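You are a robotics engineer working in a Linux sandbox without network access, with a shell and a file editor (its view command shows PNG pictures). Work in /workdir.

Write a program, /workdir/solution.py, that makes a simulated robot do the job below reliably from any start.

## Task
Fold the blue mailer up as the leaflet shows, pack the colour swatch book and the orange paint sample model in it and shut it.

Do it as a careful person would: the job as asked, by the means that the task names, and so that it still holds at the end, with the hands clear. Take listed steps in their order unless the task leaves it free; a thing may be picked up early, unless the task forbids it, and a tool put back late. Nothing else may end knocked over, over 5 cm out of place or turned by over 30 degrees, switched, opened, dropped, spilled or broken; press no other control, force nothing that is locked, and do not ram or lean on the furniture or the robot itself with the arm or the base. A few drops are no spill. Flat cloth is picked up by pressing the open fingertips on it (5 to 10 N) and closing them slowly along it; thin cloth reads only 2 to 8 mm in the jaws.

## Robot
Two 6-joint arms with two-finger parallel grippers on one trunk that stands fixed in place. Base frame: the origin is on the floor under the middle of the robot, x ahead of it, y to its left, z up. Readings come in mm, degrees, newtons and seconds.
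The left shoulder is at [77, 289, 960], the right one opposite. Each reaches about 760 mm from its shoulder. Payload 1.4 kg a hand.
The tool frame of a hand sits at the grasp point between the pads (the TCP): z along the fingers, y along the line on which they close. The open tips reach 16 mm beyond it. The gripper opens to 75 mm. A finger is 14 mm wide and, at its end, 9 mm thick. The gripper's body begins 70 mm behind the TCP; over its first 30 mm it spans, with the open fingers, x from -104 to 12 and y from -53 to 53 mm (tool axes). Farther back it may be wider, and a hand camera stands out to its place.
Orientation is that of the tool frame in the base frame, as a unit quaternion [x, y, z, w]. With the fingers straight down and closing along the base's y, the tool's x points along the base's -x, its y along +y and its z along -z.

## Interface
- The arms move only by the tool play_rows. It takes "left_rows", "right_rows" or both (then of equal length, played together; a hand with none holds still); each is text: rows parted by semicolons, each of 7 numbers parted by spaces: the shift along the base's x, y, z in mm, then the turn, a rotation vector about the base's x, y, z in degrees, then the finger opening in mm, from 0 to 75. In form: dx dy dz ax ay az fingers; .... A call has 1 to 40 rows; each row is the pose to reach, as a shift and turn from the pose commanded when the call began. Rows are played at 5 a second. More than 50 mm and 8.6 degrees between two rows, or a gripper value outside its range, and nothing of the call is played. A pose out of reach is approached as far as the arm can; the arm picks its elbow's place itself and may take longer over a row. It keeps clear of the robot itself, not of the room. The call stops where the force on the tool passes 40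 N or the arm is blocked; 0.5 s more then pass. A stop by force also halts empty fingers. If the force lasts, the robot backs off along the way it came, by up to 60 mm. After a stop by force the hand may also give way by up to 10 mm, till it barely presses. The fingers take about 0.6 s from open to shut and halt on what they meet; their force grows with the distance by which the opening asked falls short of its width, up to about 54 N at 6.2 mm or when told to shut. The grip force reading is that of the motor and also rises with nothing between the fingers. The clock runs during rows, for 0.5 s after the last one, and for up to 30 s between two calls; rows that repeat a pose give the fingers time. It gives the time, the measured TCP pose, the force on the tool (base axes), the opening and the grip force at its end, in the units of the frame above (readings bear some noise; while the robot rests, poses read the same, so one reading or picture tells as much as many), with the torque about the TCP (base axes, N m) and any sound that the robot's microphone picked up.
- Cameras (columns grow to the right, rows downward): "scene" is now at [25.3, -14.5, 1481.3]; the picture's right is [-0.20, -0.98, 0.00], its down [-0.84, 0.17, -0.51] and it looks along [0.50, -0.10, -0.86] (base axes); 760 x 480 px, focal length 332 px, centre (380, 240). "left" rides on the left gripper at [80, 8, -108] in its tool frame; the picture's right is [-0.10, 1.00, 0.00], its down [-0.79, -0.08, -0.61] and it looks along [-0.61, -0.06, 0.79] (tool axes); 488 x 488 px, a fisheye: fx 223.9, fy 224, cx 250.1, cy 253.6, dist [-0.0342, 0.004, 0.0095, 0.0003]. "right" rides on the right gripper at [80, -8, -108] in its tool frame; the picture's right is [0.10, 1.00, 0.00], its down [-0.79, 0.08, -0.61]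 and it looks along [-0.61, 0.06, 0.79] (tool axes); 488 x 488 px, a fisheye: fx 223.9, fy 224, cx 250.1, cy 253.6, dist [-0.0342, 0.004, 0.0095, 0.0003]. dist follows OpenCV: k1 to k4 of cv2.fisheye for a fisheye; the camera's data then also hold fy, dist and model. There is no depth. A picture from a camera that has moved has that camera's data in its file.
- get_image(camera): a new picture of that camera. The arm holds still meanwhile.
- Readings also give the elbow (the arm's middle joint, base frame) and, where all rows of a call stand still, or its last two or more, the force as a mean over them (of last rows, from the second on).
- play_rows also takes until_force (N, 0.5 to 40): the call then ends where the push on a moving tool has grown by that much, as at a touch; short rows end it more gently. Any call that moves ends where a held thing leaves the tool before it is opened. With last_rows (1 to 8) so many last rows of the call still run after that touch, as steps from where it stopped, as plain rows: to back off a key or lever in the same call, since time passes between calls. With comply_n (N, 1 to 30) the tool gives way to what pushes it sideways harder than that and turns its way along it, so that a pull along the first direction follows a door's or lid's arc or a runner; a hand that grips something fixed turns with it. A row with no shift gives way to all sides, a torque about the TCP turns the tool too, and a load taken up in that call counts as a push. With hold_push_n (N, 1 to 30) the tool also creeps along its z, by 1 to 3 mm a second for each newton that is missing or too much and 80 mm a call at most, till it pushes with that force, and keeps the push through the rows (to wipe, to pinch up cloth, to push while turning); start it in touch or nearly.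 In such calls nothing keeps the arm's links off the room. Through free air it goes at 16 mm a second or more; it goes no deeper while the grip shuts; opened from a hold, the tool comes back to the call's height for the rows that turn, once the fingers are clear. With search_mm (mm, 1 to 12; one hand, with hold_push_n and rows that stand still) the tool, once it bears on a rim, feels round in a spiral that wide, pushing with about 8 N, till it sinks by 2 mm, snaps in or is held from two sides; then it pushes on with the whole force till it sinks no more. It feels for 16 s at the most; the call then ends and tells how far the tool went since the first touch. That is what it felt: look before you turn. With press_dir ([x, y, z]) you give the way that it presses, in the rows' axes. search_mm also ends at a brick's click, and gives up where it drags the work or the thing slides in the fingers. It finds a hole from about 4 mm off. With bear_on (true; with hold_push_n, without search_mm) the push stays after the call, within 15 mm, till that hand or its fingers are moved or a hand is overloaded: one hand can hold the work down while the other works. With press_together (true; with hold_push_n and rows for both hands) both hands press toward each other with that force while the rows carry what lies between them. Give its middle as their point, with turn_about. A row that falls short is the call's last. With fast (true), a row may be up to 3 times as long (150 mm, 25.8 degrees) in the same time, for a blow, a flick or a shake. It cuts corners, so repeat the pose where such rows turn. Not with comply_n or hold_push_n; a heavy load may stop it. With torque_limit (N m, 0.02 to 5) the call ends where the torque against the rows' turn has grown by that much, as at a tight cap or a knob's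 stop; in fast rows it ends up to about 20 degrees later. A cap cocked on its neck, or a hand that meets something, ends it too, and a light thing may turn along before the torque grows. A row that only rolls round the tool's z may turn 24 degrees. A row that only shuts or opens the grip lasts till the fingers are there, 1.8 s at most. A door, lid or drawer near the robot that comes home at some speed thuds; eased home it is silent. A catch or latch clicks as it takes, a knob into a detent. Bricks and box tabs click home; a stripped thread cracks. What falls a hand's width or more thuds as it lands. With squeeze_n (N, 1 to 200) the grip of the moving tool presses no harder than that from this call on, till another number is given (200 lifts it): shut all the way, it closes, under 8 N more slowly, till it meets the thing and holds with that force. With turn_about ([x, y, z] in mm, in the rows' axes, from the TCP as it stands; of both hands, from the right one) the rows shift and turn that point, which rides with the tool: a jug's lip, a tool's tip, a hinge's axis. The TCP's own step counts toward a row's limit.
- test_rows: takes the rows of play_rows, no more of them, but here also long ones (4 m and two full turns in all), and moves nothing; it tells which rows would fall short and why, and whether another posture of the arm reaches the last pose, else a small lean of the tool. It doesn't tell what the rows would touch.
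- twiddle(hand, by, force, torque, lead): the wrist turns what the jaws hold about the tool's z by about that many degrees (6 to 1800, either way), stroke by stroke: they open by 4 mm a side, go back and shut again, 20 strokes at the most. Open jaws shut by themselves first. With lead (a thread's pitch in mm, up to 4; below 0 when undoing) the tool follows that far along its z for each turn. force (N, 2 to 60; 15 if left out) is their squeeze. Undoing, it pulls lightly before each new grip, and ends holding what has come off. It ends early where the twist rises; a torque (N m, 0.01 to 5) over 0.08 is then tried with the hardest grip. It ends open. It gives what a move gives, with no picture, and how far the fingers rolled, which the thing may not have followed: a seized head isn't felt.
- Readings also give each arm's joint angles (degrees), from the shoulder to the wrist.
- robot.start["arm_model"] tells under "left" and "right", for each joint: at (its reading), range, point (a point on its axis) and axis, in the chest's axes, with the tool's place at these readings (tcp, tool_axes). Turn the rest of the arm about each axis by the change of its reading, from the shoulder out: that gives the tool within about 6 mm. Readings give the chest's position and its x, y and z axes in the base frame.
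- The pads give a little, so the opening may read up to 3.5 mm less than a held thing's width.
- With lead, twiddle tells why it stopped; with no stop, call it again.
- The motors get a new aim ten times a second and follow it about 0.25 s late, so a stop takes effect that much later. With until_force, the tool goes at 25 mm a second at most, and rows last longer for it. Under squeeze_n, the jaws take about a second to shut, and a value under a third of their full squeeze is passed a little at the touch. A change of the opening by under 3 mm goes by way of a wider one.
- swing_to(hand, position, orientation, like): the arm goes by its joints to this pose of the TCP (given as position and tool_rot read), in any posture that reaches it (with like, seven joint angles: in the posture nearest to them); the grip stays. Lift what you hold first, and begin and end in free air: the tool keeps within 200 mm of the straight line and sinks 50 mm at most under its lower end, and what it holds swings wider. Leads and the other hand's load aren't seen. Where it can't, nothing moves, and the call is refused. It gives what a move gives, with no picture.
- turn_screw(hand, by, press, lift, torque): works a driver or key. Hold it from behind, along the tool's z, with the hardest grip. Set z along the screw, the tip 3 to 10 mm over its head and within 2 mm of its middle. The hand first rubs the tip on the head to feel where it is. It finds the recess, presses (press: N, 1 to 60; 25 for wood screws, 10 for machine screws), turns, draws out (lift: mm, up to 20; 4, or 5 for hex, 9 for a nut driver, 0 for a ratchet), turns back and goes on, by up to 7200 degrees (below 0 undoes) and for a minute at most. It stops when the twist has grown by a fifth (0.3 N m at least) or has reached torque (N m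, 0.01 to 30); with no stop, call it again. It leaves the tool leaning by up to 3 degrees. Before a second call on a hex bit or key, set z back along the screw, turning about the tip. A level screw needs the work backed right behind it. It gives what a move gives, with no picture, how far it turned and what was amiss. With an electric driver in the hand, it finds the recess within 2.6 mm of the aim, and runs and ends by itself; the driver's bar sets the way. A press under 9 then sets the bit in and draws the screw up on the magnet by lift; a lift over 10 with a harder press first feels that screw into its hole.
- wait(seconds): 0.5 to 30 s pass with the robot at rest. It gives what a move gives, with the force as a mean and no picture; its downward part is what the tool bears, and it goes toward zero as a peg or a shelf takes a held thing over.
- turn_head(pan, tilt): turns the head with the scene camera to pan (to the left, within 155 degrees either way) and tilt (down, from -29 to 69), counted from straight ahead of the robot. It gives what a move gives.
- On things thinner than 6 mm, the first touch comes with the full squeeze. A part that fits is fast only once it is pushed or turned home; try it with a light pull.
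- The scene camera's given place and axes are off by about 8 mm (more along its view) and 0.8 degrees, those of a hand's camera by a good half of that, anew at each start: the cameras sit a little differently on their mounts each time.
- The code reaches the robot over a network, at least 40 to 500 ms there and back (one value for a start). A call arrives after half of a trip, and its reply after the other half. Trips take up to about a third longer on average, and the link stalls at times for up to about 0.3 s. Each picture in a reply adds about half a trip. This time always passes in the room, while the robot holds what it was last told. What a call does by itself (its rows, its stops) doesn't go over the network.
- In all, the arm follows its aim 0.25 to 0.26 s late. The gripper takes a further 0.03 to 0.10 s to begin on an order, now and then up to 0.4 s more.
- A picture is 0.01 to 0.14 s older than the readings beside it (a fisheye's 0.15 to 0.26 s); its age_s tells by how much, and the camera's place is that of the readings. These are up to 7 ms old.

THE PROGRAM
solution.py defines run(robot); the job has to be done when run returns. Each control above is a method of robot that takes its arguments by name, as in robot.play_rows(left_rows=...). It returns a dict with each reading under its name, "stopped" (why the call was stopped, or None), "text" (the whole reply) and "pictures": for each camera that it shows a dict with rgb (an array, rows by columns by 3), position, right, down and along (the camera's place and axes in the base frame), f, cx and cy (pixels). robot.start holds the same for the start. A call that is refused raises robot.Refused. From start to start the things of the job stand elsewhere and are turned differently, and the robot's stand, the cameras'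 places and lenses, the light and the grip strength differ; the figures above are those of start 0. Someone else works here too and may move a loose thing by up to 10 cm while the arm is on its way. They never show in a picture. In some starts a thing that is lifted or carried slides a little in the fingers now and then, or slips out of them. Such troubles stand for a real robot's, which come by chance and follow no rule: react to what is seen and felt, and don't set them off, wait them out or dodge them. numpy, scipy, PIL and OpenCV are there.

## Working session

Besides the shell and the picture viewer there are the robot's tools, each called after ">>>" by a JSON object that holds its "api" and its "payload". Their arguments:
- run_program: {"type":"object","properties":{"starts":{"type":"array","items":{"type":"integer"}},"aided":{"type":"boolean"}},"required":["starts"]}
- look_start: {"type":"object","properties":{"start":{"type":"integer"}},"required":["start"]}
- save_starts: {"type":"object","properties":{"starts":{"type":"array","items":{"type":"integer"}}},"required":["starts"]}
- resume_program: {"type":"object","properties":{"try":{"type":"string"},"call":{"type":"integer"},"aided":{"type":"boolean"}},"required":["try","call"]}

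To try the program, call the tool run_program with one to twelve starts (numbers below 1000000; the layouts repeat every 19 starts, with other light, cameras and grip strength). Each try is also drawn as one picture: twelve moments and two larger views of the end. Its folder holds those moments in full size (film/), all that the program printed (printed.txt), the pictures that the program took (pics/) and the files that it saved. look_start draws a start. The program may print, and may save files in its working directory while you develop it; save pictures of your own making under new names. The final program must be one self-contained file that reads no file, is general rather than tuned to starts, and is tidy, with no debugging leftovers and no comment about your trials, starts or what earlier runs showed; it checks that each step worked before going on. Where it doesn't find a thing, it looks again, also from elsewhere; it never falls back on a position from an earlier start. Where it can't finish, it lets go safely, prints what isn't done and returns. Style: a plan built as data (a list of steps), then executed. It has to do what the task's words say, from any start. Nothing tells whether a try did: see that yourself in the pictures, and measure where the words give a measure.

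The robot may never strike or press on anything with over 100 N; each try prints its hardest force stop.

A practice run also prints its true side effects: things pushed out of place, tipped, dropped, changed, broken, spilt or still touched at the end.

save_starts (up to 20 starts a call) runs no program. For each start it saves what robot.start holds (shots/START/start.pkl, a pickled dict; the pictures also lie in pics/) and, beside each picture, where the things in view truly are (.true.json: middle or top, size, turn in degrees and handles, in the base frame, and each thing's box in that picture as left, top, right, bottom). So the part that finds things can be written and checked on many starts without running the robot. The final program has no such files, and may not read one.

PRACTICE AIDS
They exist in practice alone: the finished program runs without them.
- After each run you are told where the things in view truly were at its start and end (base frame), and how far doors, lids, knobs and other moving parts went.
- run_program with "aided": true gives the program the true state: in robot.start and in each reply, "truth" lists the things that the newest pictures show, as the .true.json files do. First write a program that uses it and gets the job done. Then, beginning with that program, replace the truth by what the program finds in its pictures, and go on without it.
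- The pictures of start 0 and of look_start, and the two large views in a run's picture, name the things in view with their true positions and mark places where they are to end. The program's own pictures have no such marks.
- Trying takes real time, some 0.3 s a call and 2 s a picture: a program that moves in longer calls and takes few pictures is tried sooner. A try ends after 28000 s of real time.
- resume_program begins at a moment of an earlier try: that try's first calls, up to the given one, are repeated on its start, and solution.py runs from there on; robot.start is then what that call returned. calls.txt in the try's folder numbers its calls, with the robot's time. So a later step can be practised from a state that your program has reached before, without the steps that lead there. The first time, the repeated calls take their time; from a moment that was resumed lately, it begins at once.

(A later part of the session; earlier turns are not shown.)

```bash
cd /workdir; ls; wc -l *.py; cat solution.py
```

```text
__pycache__
act.py
box.py
cal.pkl
cal.py
cal2.py
calchk.py
calchk2.py
cl.py
cl2.py
dev.py
drive.py
dry.py
dump.py
exp_A2.py
eye.py
fing.py
flat.py
frc.py
geo.py
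job.py
lay.py
lg
lib.py
mont.py
old
pics
plan1.py
rect.py
rect2.py
rect3.py
runs
shots
solution.py
st2.py
st3.py
st4.py
st5.py
st6.py
start0
t1.py
top.py
tr.py
v
vis.py
ways.py
xp.py
xq.py
xr.py
   206 act.py
    74 box.py
    16 cal.py
    19 cal2.py
    13 calchk.py
    21 calchk2.py
    16 cl.py
    14 cl2.py
   102 dev.py
    32 drive.py
    35 dry.py
     7 dump.py
    40 exp_A2.py
   282 eye.py
    32 fing.py
    41 flat.py
     6 frc.py
   310 geo.py
   479 job.py
     6 lay.py
   127 lib.py
    15 mont.py
    21 plan1.py
    25 rect.py
    24 rect2.py
    18 rect3.py
    32 solution.py
    17 st2.py
    12 st3.py
    13 st4.py
     9 st5.py
     7 st6.py
    12 t1.py
    12 top.py
     7 tr.py
    89 vis.py
   256 ways.py
    98 xp.py
    65 xq.py
   123 xr.py
  2733 total
import sys; sys.path.insert(0,'/workdir')
from dev import *
def survey(j):
    j.park(LEFT); j.look('scene'); j.travel(RIGHT,Way(vec(400,0,860),leaning(221,15,131),75),np.eye(4)); j.look(RIGHT); j.park(RIGHT)
PLAN=[('front',Job.fold_front,(),{'front':(60,120)}),('back',Job.fold_back,(),{'back':(38,100)}),('set back',Job.set_back,(),{'back':(70,115)})]
for s in (LEFT,RIGHT):
    PLAN+=[(f'{s} {e} ear',Job.fold_ear,(s,e),{f'{s} {e} ear':(66 if s==LEFT else 76,100)}) for e in ('back','front')]+[(s+' raise',Job.raise_side,(s,),{s+' outer':(30,100)}),(s+' side',Job.roll_side,(s,),{s+' outer':(80,100),s+' inner':(75,105)})]
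PLAN+=[('book',Job.pack,('book',),{}),('model',Job.pack,('model',),{})]+[(s+' wing',Job.fold_wing,(s,),{s+' wing':(75,115)}) for s in (RIGHT,LEFT)]
PLAN+=[('flap',Job.fold_flap,(),{}),('tuck',Job.tuck,(),{'flap':(88,130)}),('shut',Job.shut,(),{})]
LAST='shut'
def whole(j):
    n=start_number(); VARIANT.update({'second':'front' if n in (61,19,25,31) else 'lid','pass':46 if n%2 else 52})
    plan=PLAN; names=[p[0] for p in plan]
    if j.resumed: j.look('scene'); j.note('RESUMED')
    else: survey(j)
    for name,f,args,want in plan[names.index(j.resumed or 'front'):names.index(LAST)+1]:
        j.mark(name)
        for k in range(2):
            try: f(j,*args)
            except Trouble as e:
                if j.dry: raise
                print('TROUBLE',name,str(e)[:60],[f'{t.name}:{t.lineno}' for t in traceback.extract_tb(e.__traceback__)[1:3]]); j.view('scene'); j.back_off(); j.look('scene'); j.note('AFTER')
                if not want: continue
            if j.dry: break
            j.look('scene'); a=j.true_state()[1]; j.note(name.upper() if name in('left side','shut') else '== '+name)
            if all(lo<=a[n]<=hi for n,(lo,hi) in want.items()): break
        else:
            if 'wing' not in name and 'ear' not in name: raise Trouble('gave up '+name)
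    j.mark((names+['end'])[names.index(LAST)+1])
    if j.holder: j.park(j.let_go())
    j.wait(10); j.view('scene') if not j.dry else 0; j.note('END')
def run(robot): main(robot,Job,whole)
```

```bash
cd /workdir; cat job.py
```

```text
from ways import *

# ---------------------------------------------------------------- the job

ITEMS = {'book': vec(115, 36, 16), 'model': vec(100, 42, 19)}


class Job(Rig):
    def __init__(self, robot):
        super().__init__(robot)
        self.hinge = self.radius = self.angle = self.rise = None
        self.done = set()

    def look(self, camera):
        self.track()
        share = self.belief.fit(self.view(camera))
        self.anchor()
        return share

    def note(self, tag, hand=None):
        pass

    def expect(self, name, angle, spread):
        self.belief.assume(Belief.CREASE[name], angle, spread)

    def crease(self, name):
        return self.belief.angles[name]

    def back_off(self):
        """Lets go and takes both hands away."""
        holder, self.holder = self.holder, None
        hands = sorted(HANDS, key=lambda hand: hand == holder)
        for hand in hands:
            here = self.read(hand)
            if here.tip[2] < TABLE + 170 or hand == holder:
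                here = here._replace(gap=30 if hand == holder else min(75, here.gap + 14 * (here.gap > 1)))
                with suppress(Trouble):
                    self.play(hand, [here] * 3, squeeze_n=200)
                with suppress(Trouble):
                    self.play(hand, [here._replace(tip=here.tip + 15 * Z - 70 * here.axes[:, 2])])
        for hand in hands * 2:
            with suppress(Trouble):
                self.park(hand)
        self.belief.doubt(Belief.PLACE, vec(10, 10, 5))

    # ------------------------------------------------------------ choosing where to work

    def grips(self):
        """The pinches by which the mailer can be carried as it is now."""
        front, back, lid = (self.crease(name) for name in ('front', 'back', 'lid'))
        grips = [Grip(self.holder, self.hinge, self.angle, self.radius)] if self.holder else []
        for hand in HANDS:
            if lid < 55:
                grips += [Grip(hand, hinge, max(front, SCOOP), WALL_GRIP) for hinge in wall_need(hand, 0).options]
            if back > 38:
                grips += [Grip(hand, hinge, lid, LID_GRIP) for hinge in lid_hinges(hand, back, self.crease(hand + ' wing') < 20)]
        return grips

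    def room(self, needs):
        return min((need.rooms(self.belief.place[None]).max() for need in needs), default=99)

    def settle(self, hold, *needs, any_grip=False):
        """Brings the mailer to where these needs are met, and has it held as asked or not at all."""
        for _ in range(5):
            self.track()
            grips, held = self.grips(), 0 if self.holder else None
            fit = bool(hold) and self.holder == hold.hand and (
                any_grip or self.hinge in hold.options and self.radius < GRIP[self.hinge.name] + 1)
            if fit and self.room([hold._replace(options=[self.hinge]), *needs]) > 10:
                return
            route, room = plan_move(self.belief.place, grips, held, hold, needs, self.crowding, not fit)
            self.note('station %s %.0f %s' % (route[-1][1], room, [k for k, _ in itertools.groupby(n for n, _ in route)]))
            if room < -4:
                raise Trouble('there is no place at which the hands reach the work')
            carried = [place for _, place in itertools.takewhile(lambda stop: stop[0] == held, route)]
            if len(carried) > 1:
                self.park(OTHER[self.holder])
                self.carry(carried)
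            route = route[len(carried):]
            if route and self.holder:
                self.let_go()
                route = route[1:]
            if not route:
                return
            grip = grips[route[0][0]]
            self.park(OTHER[grip.hand])
            self.pinch(grip.hand, grip.hinge, grip.radius, SCOOP if grip.hinge.name == 'front' else -90)
        raise Trouble('the mailer does not come to its place')

    # ------------------------------------------------------------ holding the mailer by a panel

    def lift_edge(self, hand, hinge, touch):
        """Breaks the crease of a flat panel, so that its edge stays a little off the table."""
        def pose(lean, gap, press=0):
            return straddle(hinge, 8, lean, gap, press)

        start = pose(-2, 75)
        self.travel(hand, start.but(55 * Z))
        self.look(hand)
        self.go(hand, start.but(22 * Z))
        self.ease(hand, start.but(12 * Z))
        for _ in range(3 * touch):
            misses = self.touch_down(hand, start)
            self.note('touch %s' % np.round(misses, 1), hand)
            self.go(hand, start.but(9 * Z), steady=True)
            if np.abs(misses).max() < 4:
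                break
        self.ease(hand, start.but(6 * Z), start.but(3 * Z))
        self.go(hand, start.but(press=2), *[pose(-4.5, 75, 20)] * 2, steady=True, shift=10)

        def squeezing(lean, width):
            way = pose(lean, width, 20)
            return way._replace(at=way.tip, pad=0, gap=0)

        self.go(hand, *[squeezing(-4.5, hinge.width + 8)] * 3, steady=True, squeeze_n=12)
        width = self.opening(hand)
        self.note('squeezed %.1f' % self.reading[hand + '_finger_force'], hand)
        if width > hinge.width - 4:
            ways = [squeezing(lean, width) for lean in steps(-3, 40, 5)]
            ways = ways[:5] + [way for way in ways[5:] if reach_room(hand, self.belief.place[None], [way])[0] > 2]
            with suppress(Trouble):
                self.go(hand, *ways, *ways[-1:] * 6, steady=True)
            self.note('lift %.1f' % self.reading[hand + '_finger_force'], hand)
            lean = np.arcsin(self.where(hand).axes[:, 2] @ hinge.out) / RAD
            with suppress(Trouble):
                self.go(hand, pose(lean, 75, 8), pose(.6 * lean, 75, 4), pose(.3 * lean, 75), turn=5, squeeze_n=200)
            self.go(hand, pose(0, 75).but(45 * Z))
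            self.expect(hinge.name, 20, 8)
        else:
            self.go(hand, squeezing(0, width).but(press=0), squeezing(0, width).but(20 * Z, press=0), start.but(45 * Z), squeeze_n=200)
        self.belief.doubt(Belief.PLACE, vec(6, 6, 3))

    def scoop(self, hand, hinge):
        """Pinches a panel whose edge is a little off the table."""
        self.travel(hand, hinge.way(hinge.width + 14, 30, SCOOP, 40, pad=-1))
        self.look(hand)
        rest = min(self.crease(hinge.name), SCOOP)
        over = np.clip((hinge.width * sin(rest) - 6 - hinge.corner) / sin(SCOOP) + hinge.corner, 6, 24)

        def lower_finger(angle, gap=None):
            gap = over * np.tan((SCOOP - angle) * RAD) + CARD if gap is None else gap
            return hinge.way(hinge.width * cos(angle) - over * cos(SCOOP), hinge.width * sin(angle) - over * sin(SCOOP) - 1,
                             SCOOP, gap, pad=-1)

        start = lower_finger(rest, 40)
        self.go(hand, start.but(26 * hinge.out + 12 * Z))
        self.ease(hand, start.but(24 * hinge.out + 4 * Z), start.but(14 * hinge.out + Z), start)
        self.note('scoop %.0f' % over, hand)
        self.go(hand, lower_finger(rest, lower_finger(rest).gap + 8), *map(lower_finger, np.linspace(rest, SCOOP, 5)),
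                *[lower_finger(SCOOP, 0)] * 3, steady=True, shift=15)
        self.grasped(hand, hinge, SCOOP, hinge.width - over)

    def pinch(self, hand, hinge, radius, least=-90):
        """Pinches a panel that stands up."""
        depth = hinge.depth(radius)
        self.travel(hand, hinge.at(self.belief.angles).grip(max(self.crease(hinge.name), least), radius, 44).but(back=depth + 26))
        self.look(hand)
        hinge, angle = hinge.at(self.belief.angles), max(self.crease(hinge.name), least)
        self.go(hand, hinge.grip(angle, radius, 40).but(back=depth + 10), hinge.grip(angle, radius, 30),
                *[hinge.grip(angle, radius)] * 3)
        self.grasped(hand, hinge, angle, radius)

    def take(self, hand, hinge):
        """Pinches a panel next to the table, flat or raised."""
        for attempt in range(4):
            if self.crease(hinge.name) > 42:
                return self.pinch(hand, hinge, hinge.width - 36, SCOOP)
            if self.crease(hinge.name) > (23, 23, 17, 11)[attempt]:
                return self.scoop(hand, hinge)
            self.lift_edge(hand, hinge, self.crease(hinge.name) < 4)
            self.look(hand)
        raise Trouble(f'the {hinge.name} panel stays flat')

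    def grasped(self, hand, hinge, angle, radius):
        self.note('pinch', hand)
        if self.opening(hand) < .8:
            raise Trouble(f'the {hand} hand missed the {hinge.name} panel')
        self.holder, self.hinge, self.radius, self.angle, self.rise = hand, hinge, radius, angle, 0
        self.held_way = hinge.grip(angle, radius)
        self.anchor()
        self.held_error *= (*hinge.line[:2], 0)  # the pinch draws the card into line with the fingers

    def swing_lid(self, back, lid=0, press=0, rise=0):
        """Turns the back wall, and the lid on it, by the pinch on the lid."""
        course = steps(vec(self.hinge.angles['back'], self.angle, self.rise), vec(back, lid, rise), 6, 6, 20)
        way = by_lid(self.hinge, back, lid)
        self.go(self.holder, *[by_lid(self.hinge, b, a, min(press, 4)).but(up * Z) for b, a, up in course],
                *[way.but(rise * Z, press=press)] * 2)
        self.hinge, self.angle, self.rise, self.held_way = self.hinge.at({'back': back}), lid, rise, way
        self.expect('back', back, 4)
        self.expect('lid', lid, 4)

    def bend(self, angle, press=0, rise=0):
        """Turns the held panel about its crease."""
        way = self.hinge.grip(angle, self.radius)
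        course = steps(vec(self.angle, self.rise), vec(angle, rise), 6, 20)
        self.go(self.holder, *[self.hinge.grip(a, self.radius, 0, min(press, 4)).but(up * Z) for a, up in course],
                *[way.but(rise * Z, press=press)] * 2)
        self.angle, self.rise, self.held_way = angle, rise, way
        self.expect(self.hinge.name, angle, 3)

    def carry(self, places):
        places = vec(*places[:1] * 2, *places, *places[-1:] * 2)
        places[:, 2] = np.unwrap(places[:, 2], period=360)
        places = (places[:-2] + places[1:-1] + places[2:]) / 3 - places[0] + self.held_place()
        poses = [place_frame(place, self.belief.mean[Belief.HEIGHT]) for place in places]
        self.play(self.holder, [self.aim(self.holder, self.held_way.but(4 * Z), pose) for pose in poses] +
                  [self.aim(self.holder, self.held_way, poses[-1])] * 2)
        self.track()
        self.belief.doubt(Belief.PLACE, vec(4, 4, 2))

    def let_go(self, angle=None):
        hand, hinge, radius, angle = self.holder, self.hinge, self.radius, angle or self.angle
        self.bend(angle)
        self.track()
        self.holder = None
        self.go(hand, *[hinge.grip(angle, radius, gap) for gap in (8, 22, 30, 30)],
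                hinge.grip(angle, radius, 30).but(back=hinge.depth(radius) + 24))
        self.expect(hinge.name, angle, 8)
        self.belief.doubt(Belief.PLACE, vec(3, 3, 1.5))
        return hand

    # ------------------------------------------------------------ the folds

    def fold_front(self):
        hand = max(HANDS, key=lambda h: front_need(h).rooms(self.belief.place[None]).max())
        self.take(hand, front_need(hand).best(self.belief.place))
        self.bend(80)
        self.settle(wall_need(hand, 70, 110, FRONT_FOLD + 3), any_grip=True)
        self.bend(FRONT_FOLD, 5)
        self.wait(8)
        self.note('over', hand)
        self.bend(80)

    def fold_back(self, hand=LEFT):
        """Raises the back wall with one hand, while the other one keeps the base down."""
        def pose(angle):
            return under_flap(toward, angle).on(side)

        side, needs = OTHER[hand], back_needs(hand)
        self.settle(*needs)
        hinge, toward = (need.best(self.belief.place) for need in needs[1:3])
        outward = -SIGN[side] * X
        self.travel(side, pose(0).but(65 * outward + 35 * Z))
        self.look(side)
        self.bend(45, rise=100)
        self.go(side, pose(0).but(50 * outward + 12 * Z), pose(0).but(8 * Z))
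        self.ease(side, pose(0))
        self.let_go(WALL_LOW)
        self.travel(hand, presser(hinge).but(65 * Z))
        self.go(hand, presser(hinge).but(20 * Z))
        self.go(hand, presser(hinge, 4), presser(hinge, HOLD), presser(hinge, HOLD), shift=12)
        self.note('press', hand)
        with suppress(Trouble):
            for angle in steps(10, BACK_RAISE, 12):
                self.ease(side, pose(angle))
        self.wait(5)
        self.note('back held', side)
        self.go(side, *map(pose, steps(angle - 8, 35, 10)), pose(35).but(70 * outward))
        self.go(hand, presser(hinge, 3), presser(hinge).but(65 * Z))
        self.expect('back', 50, 8)
        self.belief.doubt(Belief.PLACE, vec(5, 5, 3))
        self.look(side)

    def set_back(self, hand=RIGHT):
        """Bends the back wall far over, so that it stays up."""
        self.settle(lid_need(hand, (60, 0), (80, 0)))
        self.swing_lid(80)
        self.settle(lid_need(hand, (80, 0), (115, 0), (BACK_FOLD, -5)))
        self.swing_lid(BACK_FOLD, -5, 4)
        self.wait(9)
        self.note('back over', hand)
        self.swing_lid(80)

    def lean_out(self, side, angle, **options):
        """Leans the front wall out, unless the other side already holds it upright."""
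        self.bend(88 if self.crease(OTHER[side] + ' outer') > 80 else angle, **options)

    def fold_ear(self, side, end):
        def pose(angle, out=0, up=0):
            return behind_ear(end, self.crease(end), angle).but(vec(-out, 0, up)).on(side)

        self.settle(*side_needs(side))
        self.bend(88, LID_HOLD)
        self.travel(side, pose(-15, 45, 20))
        self.look(side)
        start = max(self.crease(f'{side} {end} ear') - 25, -15)
        self.go(side, pose(start, 25), pose(start))
        self.ease(side, *map(pose, steps(start + 5, EAR_FOLD, 16)))
        self.wait(7)
        self.note('ear held', side)
        self.ease(side, pose(EAR_FOLD - 25), pose(EAR_FOLD - 55), keep=.5)
        self.go(side, *map(pose, steps(EAR_FOLD - 55, 45, 15)), pose(45, 25, 10), pose(45, 50, 30))
        self.expect(f'{side} {end} ear', 80, 10)
        self.look(side)

    def raise_side(self, side):
        def beside(x, z):
            return at_side(x, z, 48, forward=0).on(side)

        self.settle(*side_needs(side))
        self.travel(side, beside(-240, 35))
        self.look(side)
        self.lean_out(side, 70, rise=65)
        self.go(side, beside(-235, 18), beside(-188, 18))
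        self.lean_out(side, 76, press=LID_HOLD)
        self.ease(side, *[under_side(a).on(side) for a in steps(15, 65, 11)])
        self.bend(90, HOLD)
        self.ease(side, *[under_side(a).on(side) for a in steps(65, 92, 13)])
        self.wait(3)
        self.note('side up', side)
        self.go(side, *[under_side(a).on(side) for a in steps(90, 28, 12)], under_side(28).but(-30 * X).on(side))
        for name, angle, spread in (('outer', 48, 8), ('top', 3, 4), ('inner', 2, 3)):
            self.expect(f'{side} {name}', angle, spread)
        self.look(side)

    def roll_side(self, side):
        def stroke(z, gap=0, press=0):
            return at_side(-85, z, 0, gap).but(press=press).on(side)

        if self.crease(OTHER[side] + ' outer') > 80 and VARIANT['second'] == 'front':
            self.settle(side_needs(side)[0], roll_needs(side)[1])
            self.bend(89, LID_HOLD)
        else:
            self.settle(*roll_needs(side))
            self.swing_lid(UPRIGHT, -3, 5)
        start = min(self.crease(side + ' outer') - 20, 40)
        self.travel(side, under_side(start).but(-30 * X).on(side))
        self.look(side)
        self.note('upright', side)
        self.go(side, under_side(start).on(side))
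        self.ease(side, *[under_side(a).on(side) for a in steps(start + 5, 90, 13)])
        self.ease(side, *[rolling(a).on(side) for a in steps(0, 90, 16)])
        for name, angle, spread in (('outer', 88, 4), ('top', 85, 8), ('inner', 12, 6)):
            self.expect(f'{side} {name}', angle, spread)
        self.look(side)
        self.note('roll 90', side)
        self.ease(side, *[rolling(a).on(side) for a in steps(90, 160, 13)])
        self.note('roll 160', side)
        self.heard = ''
        self.go(side, rolling(169).but(press=5).on(side), rolling(178).but(press=8).on(side), *[stroke(21, 0, 10)] * 3, steady=True, shift=8)
        self.note('closed', side)
        for squeeze in (8, 12, 18):
            if 'click' not in self.heard:
                self.go(side, stroke(19, 15), stroke(19, 15), stroke(32, 15), stroke(32, 15))
                self.go(side, *[stroke(32)] * 4, stroke(28, 0, 10), *[stroke(24, 0, 20)] * 2, squeeze_n=squeeze, shift=10)
                self.note('stroke', side)
                self.go(side, *[stroke(24, 0, 20)] * 3, squeeze_n=200)
        self.go(side, stroke(19), stroke(19, 30), stroke(19, 30), stroke(19, 30), stroke(90, 30))
        for name, angle in (('outer', 90), ('top', 87), ('inner', 93)):
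            self.expect(f'{side} {name}', angle, 3)
        self.look(side)

    def pack(self, name):
        size, (middle, yaw) = ITEMS[name], self.find_item(name)
        rest = vec(0, -3, CARD / 2 + 4 + (ITEMS['book'][2] if name == 'model' else 0))
        options = list(itertools.product((-30, -15, 0, 15, 30), (1, -1)))
        world = place_frame(np.zeros(3), 0)

        def room(hand, option, turn):
            pick = item_grip(option, middle + (4 - size[2] / 2 - TABLE) * Z, yaw + turn)
            return min(reach_room(hand, np.zeros((1, 3)), [pick, pick.but(90 * Z)])[0], 20 - abs(option[0]) / 5), \
                Need(hand, lambda _: [item_grip(option, rest + up * Z, 0) for up in (0, 90)])

        choices = [(hand, option, turn) for hand in HANDS for option in options for turn in (0, 180) if room(hand, option, turn)[0] > 5]

        def merit(choice):
            first, need = room(*choice)
            return min(first, need.rooms(self.belief.place[None]).max())

        hand, option, turn = max(choices, key=merit)
        self.settle(None, room(hand, option, turn)[1])
        self.park(OTHER[hand])
        self.travel(hand, item_grip(option, middle + 70 * Z, yaw + turn, 75), world)
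        middle, seen = self.find_item(name, hand)
        pick = item_grip(option, middle + (4 - size[2] / 2) * Z, seen + 180 * round((yaw + turn - seen) / 180), 70)
        self.play(hand, [self.aim(hand, way, world) for way in (pick.but(25 * Z), pick, pick)], shift=20)
        self.play(hand, [self.aim(hand, pick.but(gap=0), world)] * 4, squeeze_n=20)
        self.play(hand, [self.aim(hand, pick.but(90 * Z, gap=0), world)])
        self.note('picked', hand)
        self.travel(hand, item_grip(option, rest + 85 * Z, 0))
        self.look(hand)
        self.ease(hand, item_grip(option, rest + 70 * Z, 0))
        self.go(hand, item_grip(option, rest + 2 * Z, 0), item_grip(option, rest + 2 * Z, 0), steady=True, shift=20)
        self.note('SET', hand)
        self.go(hand, *[item_grip(option, rest + up * Z, 0, size[1] + 10) for up in (2, 2, 2, 100)], steady=True, squeeze_n=200)
        self.park(hand)

    def fold_wing(self, side):
        def pose(angle, out=0):
            return behind_wing(self.belief.angles, angle).but(-out * X).on(side)

        hand, needs = OTHER[side], wing_needs(side, self.belief.angles, 62 * (side == LEFT))
        self.look('scene')
        self.settle(*needs, *tuck_needs(RIGHT) * (side == LEFT))
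        self.swing_lid(88, 0, 6)
        self.travel(side, pose(-20, 45))
        self.look(side)
        start = max(self.crease(f'{side} wing') - 30, -20)
        self.go(side, pose(start, 25), pose(start))
        self.ease(side, *map(pose, steps(start + 5, WING_FOLD, 16)))
        self.wait(7)
        self.note('wing held', side)
        self.ease(side, pose(WING_FOLD - 25), pose(WING_FOLD - 55), keep=.5)
        self.go(side, *map(pose, steps(WING_FOLD - 55, 55, 15)), pose(55, 60))
        self.expect(f'{side} wing', 92, 10)
        self.look(side)

    def fold_flap(self, hand=RIGHT):
        other = OTHER[hand]
        self.park(other)
        self.bend(62, 5)
        self.wait(4)
        self.note('lid 62', hand)
        self.let_go(40)
        self.park(hand)
        back, lid = self.crease('back'), self.crease('lid')
        self.travel(other, on_lid(back, lid - 10).but(back=45).on(other))
        self.look(other)
        back, lid = self.crease('back'), self.crease('lid')
        self.note('lid rest', other)
        self.go(other, on_lid(back, lid - 10).on(other))
        self.ease(other, *[on_lid(back, a).on(other) for a in steps(lid, 88, 10)])
        self.go(other, *[on_lid(back, 88).but(press=10).on(other)] * 2)
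        self.expect('lid', 88, 4)
        self.note('lid down', other)
        self.travel(hand, on_flap(back, 88, -10, across=30).but(back=40).on(hand))
        self.look(hand)
        self.ease(hand, *[on_flap(back, np.interp(a, [40, 78], [88, 81]), a, across=30).on(hand) for a in steps(-15, 78, 13)])
        self.wait(5)
        self.note('flap held', hand)
        self.go(hand, on_flap(back, 84, 55, across=30).on(hand), on_flap(back, 88, 25, across=30).but(-75 * X, 25).on(hand))
        self.go(other, *[on_lid(back, a).on(other) for a in steps(88, 40, 12)], on_lid(back, 40).but(back=50).on(other))
        self.expect('lid', 53, 10)
        self.expect('flap', 46, 10)
        self.belief.doubt(Belief.PLACE, vec(5, 5, 3))
        self.look(other)

    def tuck(self, hand=RIGHT, most=116):
        other = OTHER[hand]
        option = tuck_needs(hand)[0].best(self.belief.place)
        self.travel(other, backstop(option).but(12 * Y, 80).on(other))
        self.look(other)
        self.go(other, backstop(option).but(12 * Y + 12 * Z).on(other))
        self.ease(other, backstop(option).but(5 * Y + 5 * Z).on(other), backstop(option).but(3 * Z).on(other))
        self.go(other, *[backstop(option, 12).on(other)] * 3, steady=True)
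        self.note('backstop', other)
        back, lid, flap = (self.crease(name) for name in ('back', 'lid', 'flap'))
        self.travel(hand, on_flap(back, lid, flap - 15).but(back=30).on(hand))
        self.look(hand)
        back, lid, flap = (self.crease(name) for name in ('back', 'lid', 'flap'))
        self.go(hand, on_flap(back, lid, flap - 8).on(hand))
        for a in steps(flap - 5, most, 11):
            self.ease(hand, on_flap(np.interp(a, [flap, 90], [back, 90]), np.interp(a, [flap, 90], [lid, VARIANT['pass']]), a).on(hand))
            self.note('tuck %.0f' % a, hand)
        for a in (55, 59, 63):
            self.ease(hand, on_flap(90, a, 114, 37).on(hand))
            self.note('down %.0f' % a, hand)
        self.go(hand, on_flap(90, 63, 100, 30).on(hand), on_flap(90, 63, 80, 10).but(25 * Z).on(hand))
        self.note('in', hand)
        self.go(other, backstop(option, 2).on(other), backstop(option).but(10 * Y, 100).on(other))
        self.park(other)
        self.expect('lid', 62, 10)
        self.expect('flap', 105, 12)
        self.look('scene')

    def shut(self, hand=RIGHT):
        back, lid = self.crease('back'), self.crease('lid')
        self.travel(hand, on_lid(back, lid - 5, 80, 0).but(back=30).on(hand))
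        self.look(hand)
        self.ease(hand, *[on_lid(90, a, 80, 0).on(hand) for a in steps(lid - 5, 90, 7)])
        self.go(hand, *[on_lid(90, 91, 80, 0).but(press=8).on(hand)] * 2)
        self.note('shut', hand)
        self.wait(15)
        self.go(hand, on_lid(90, 90, 80, 0).on(hand), on_lid(90, 60, 80, 0).but(back=40).on(hand))
        self.park(hand)
        self.expect('lid', 85, 8)
        self.expect('flap', 88, 10)
        self.look('scene')
```

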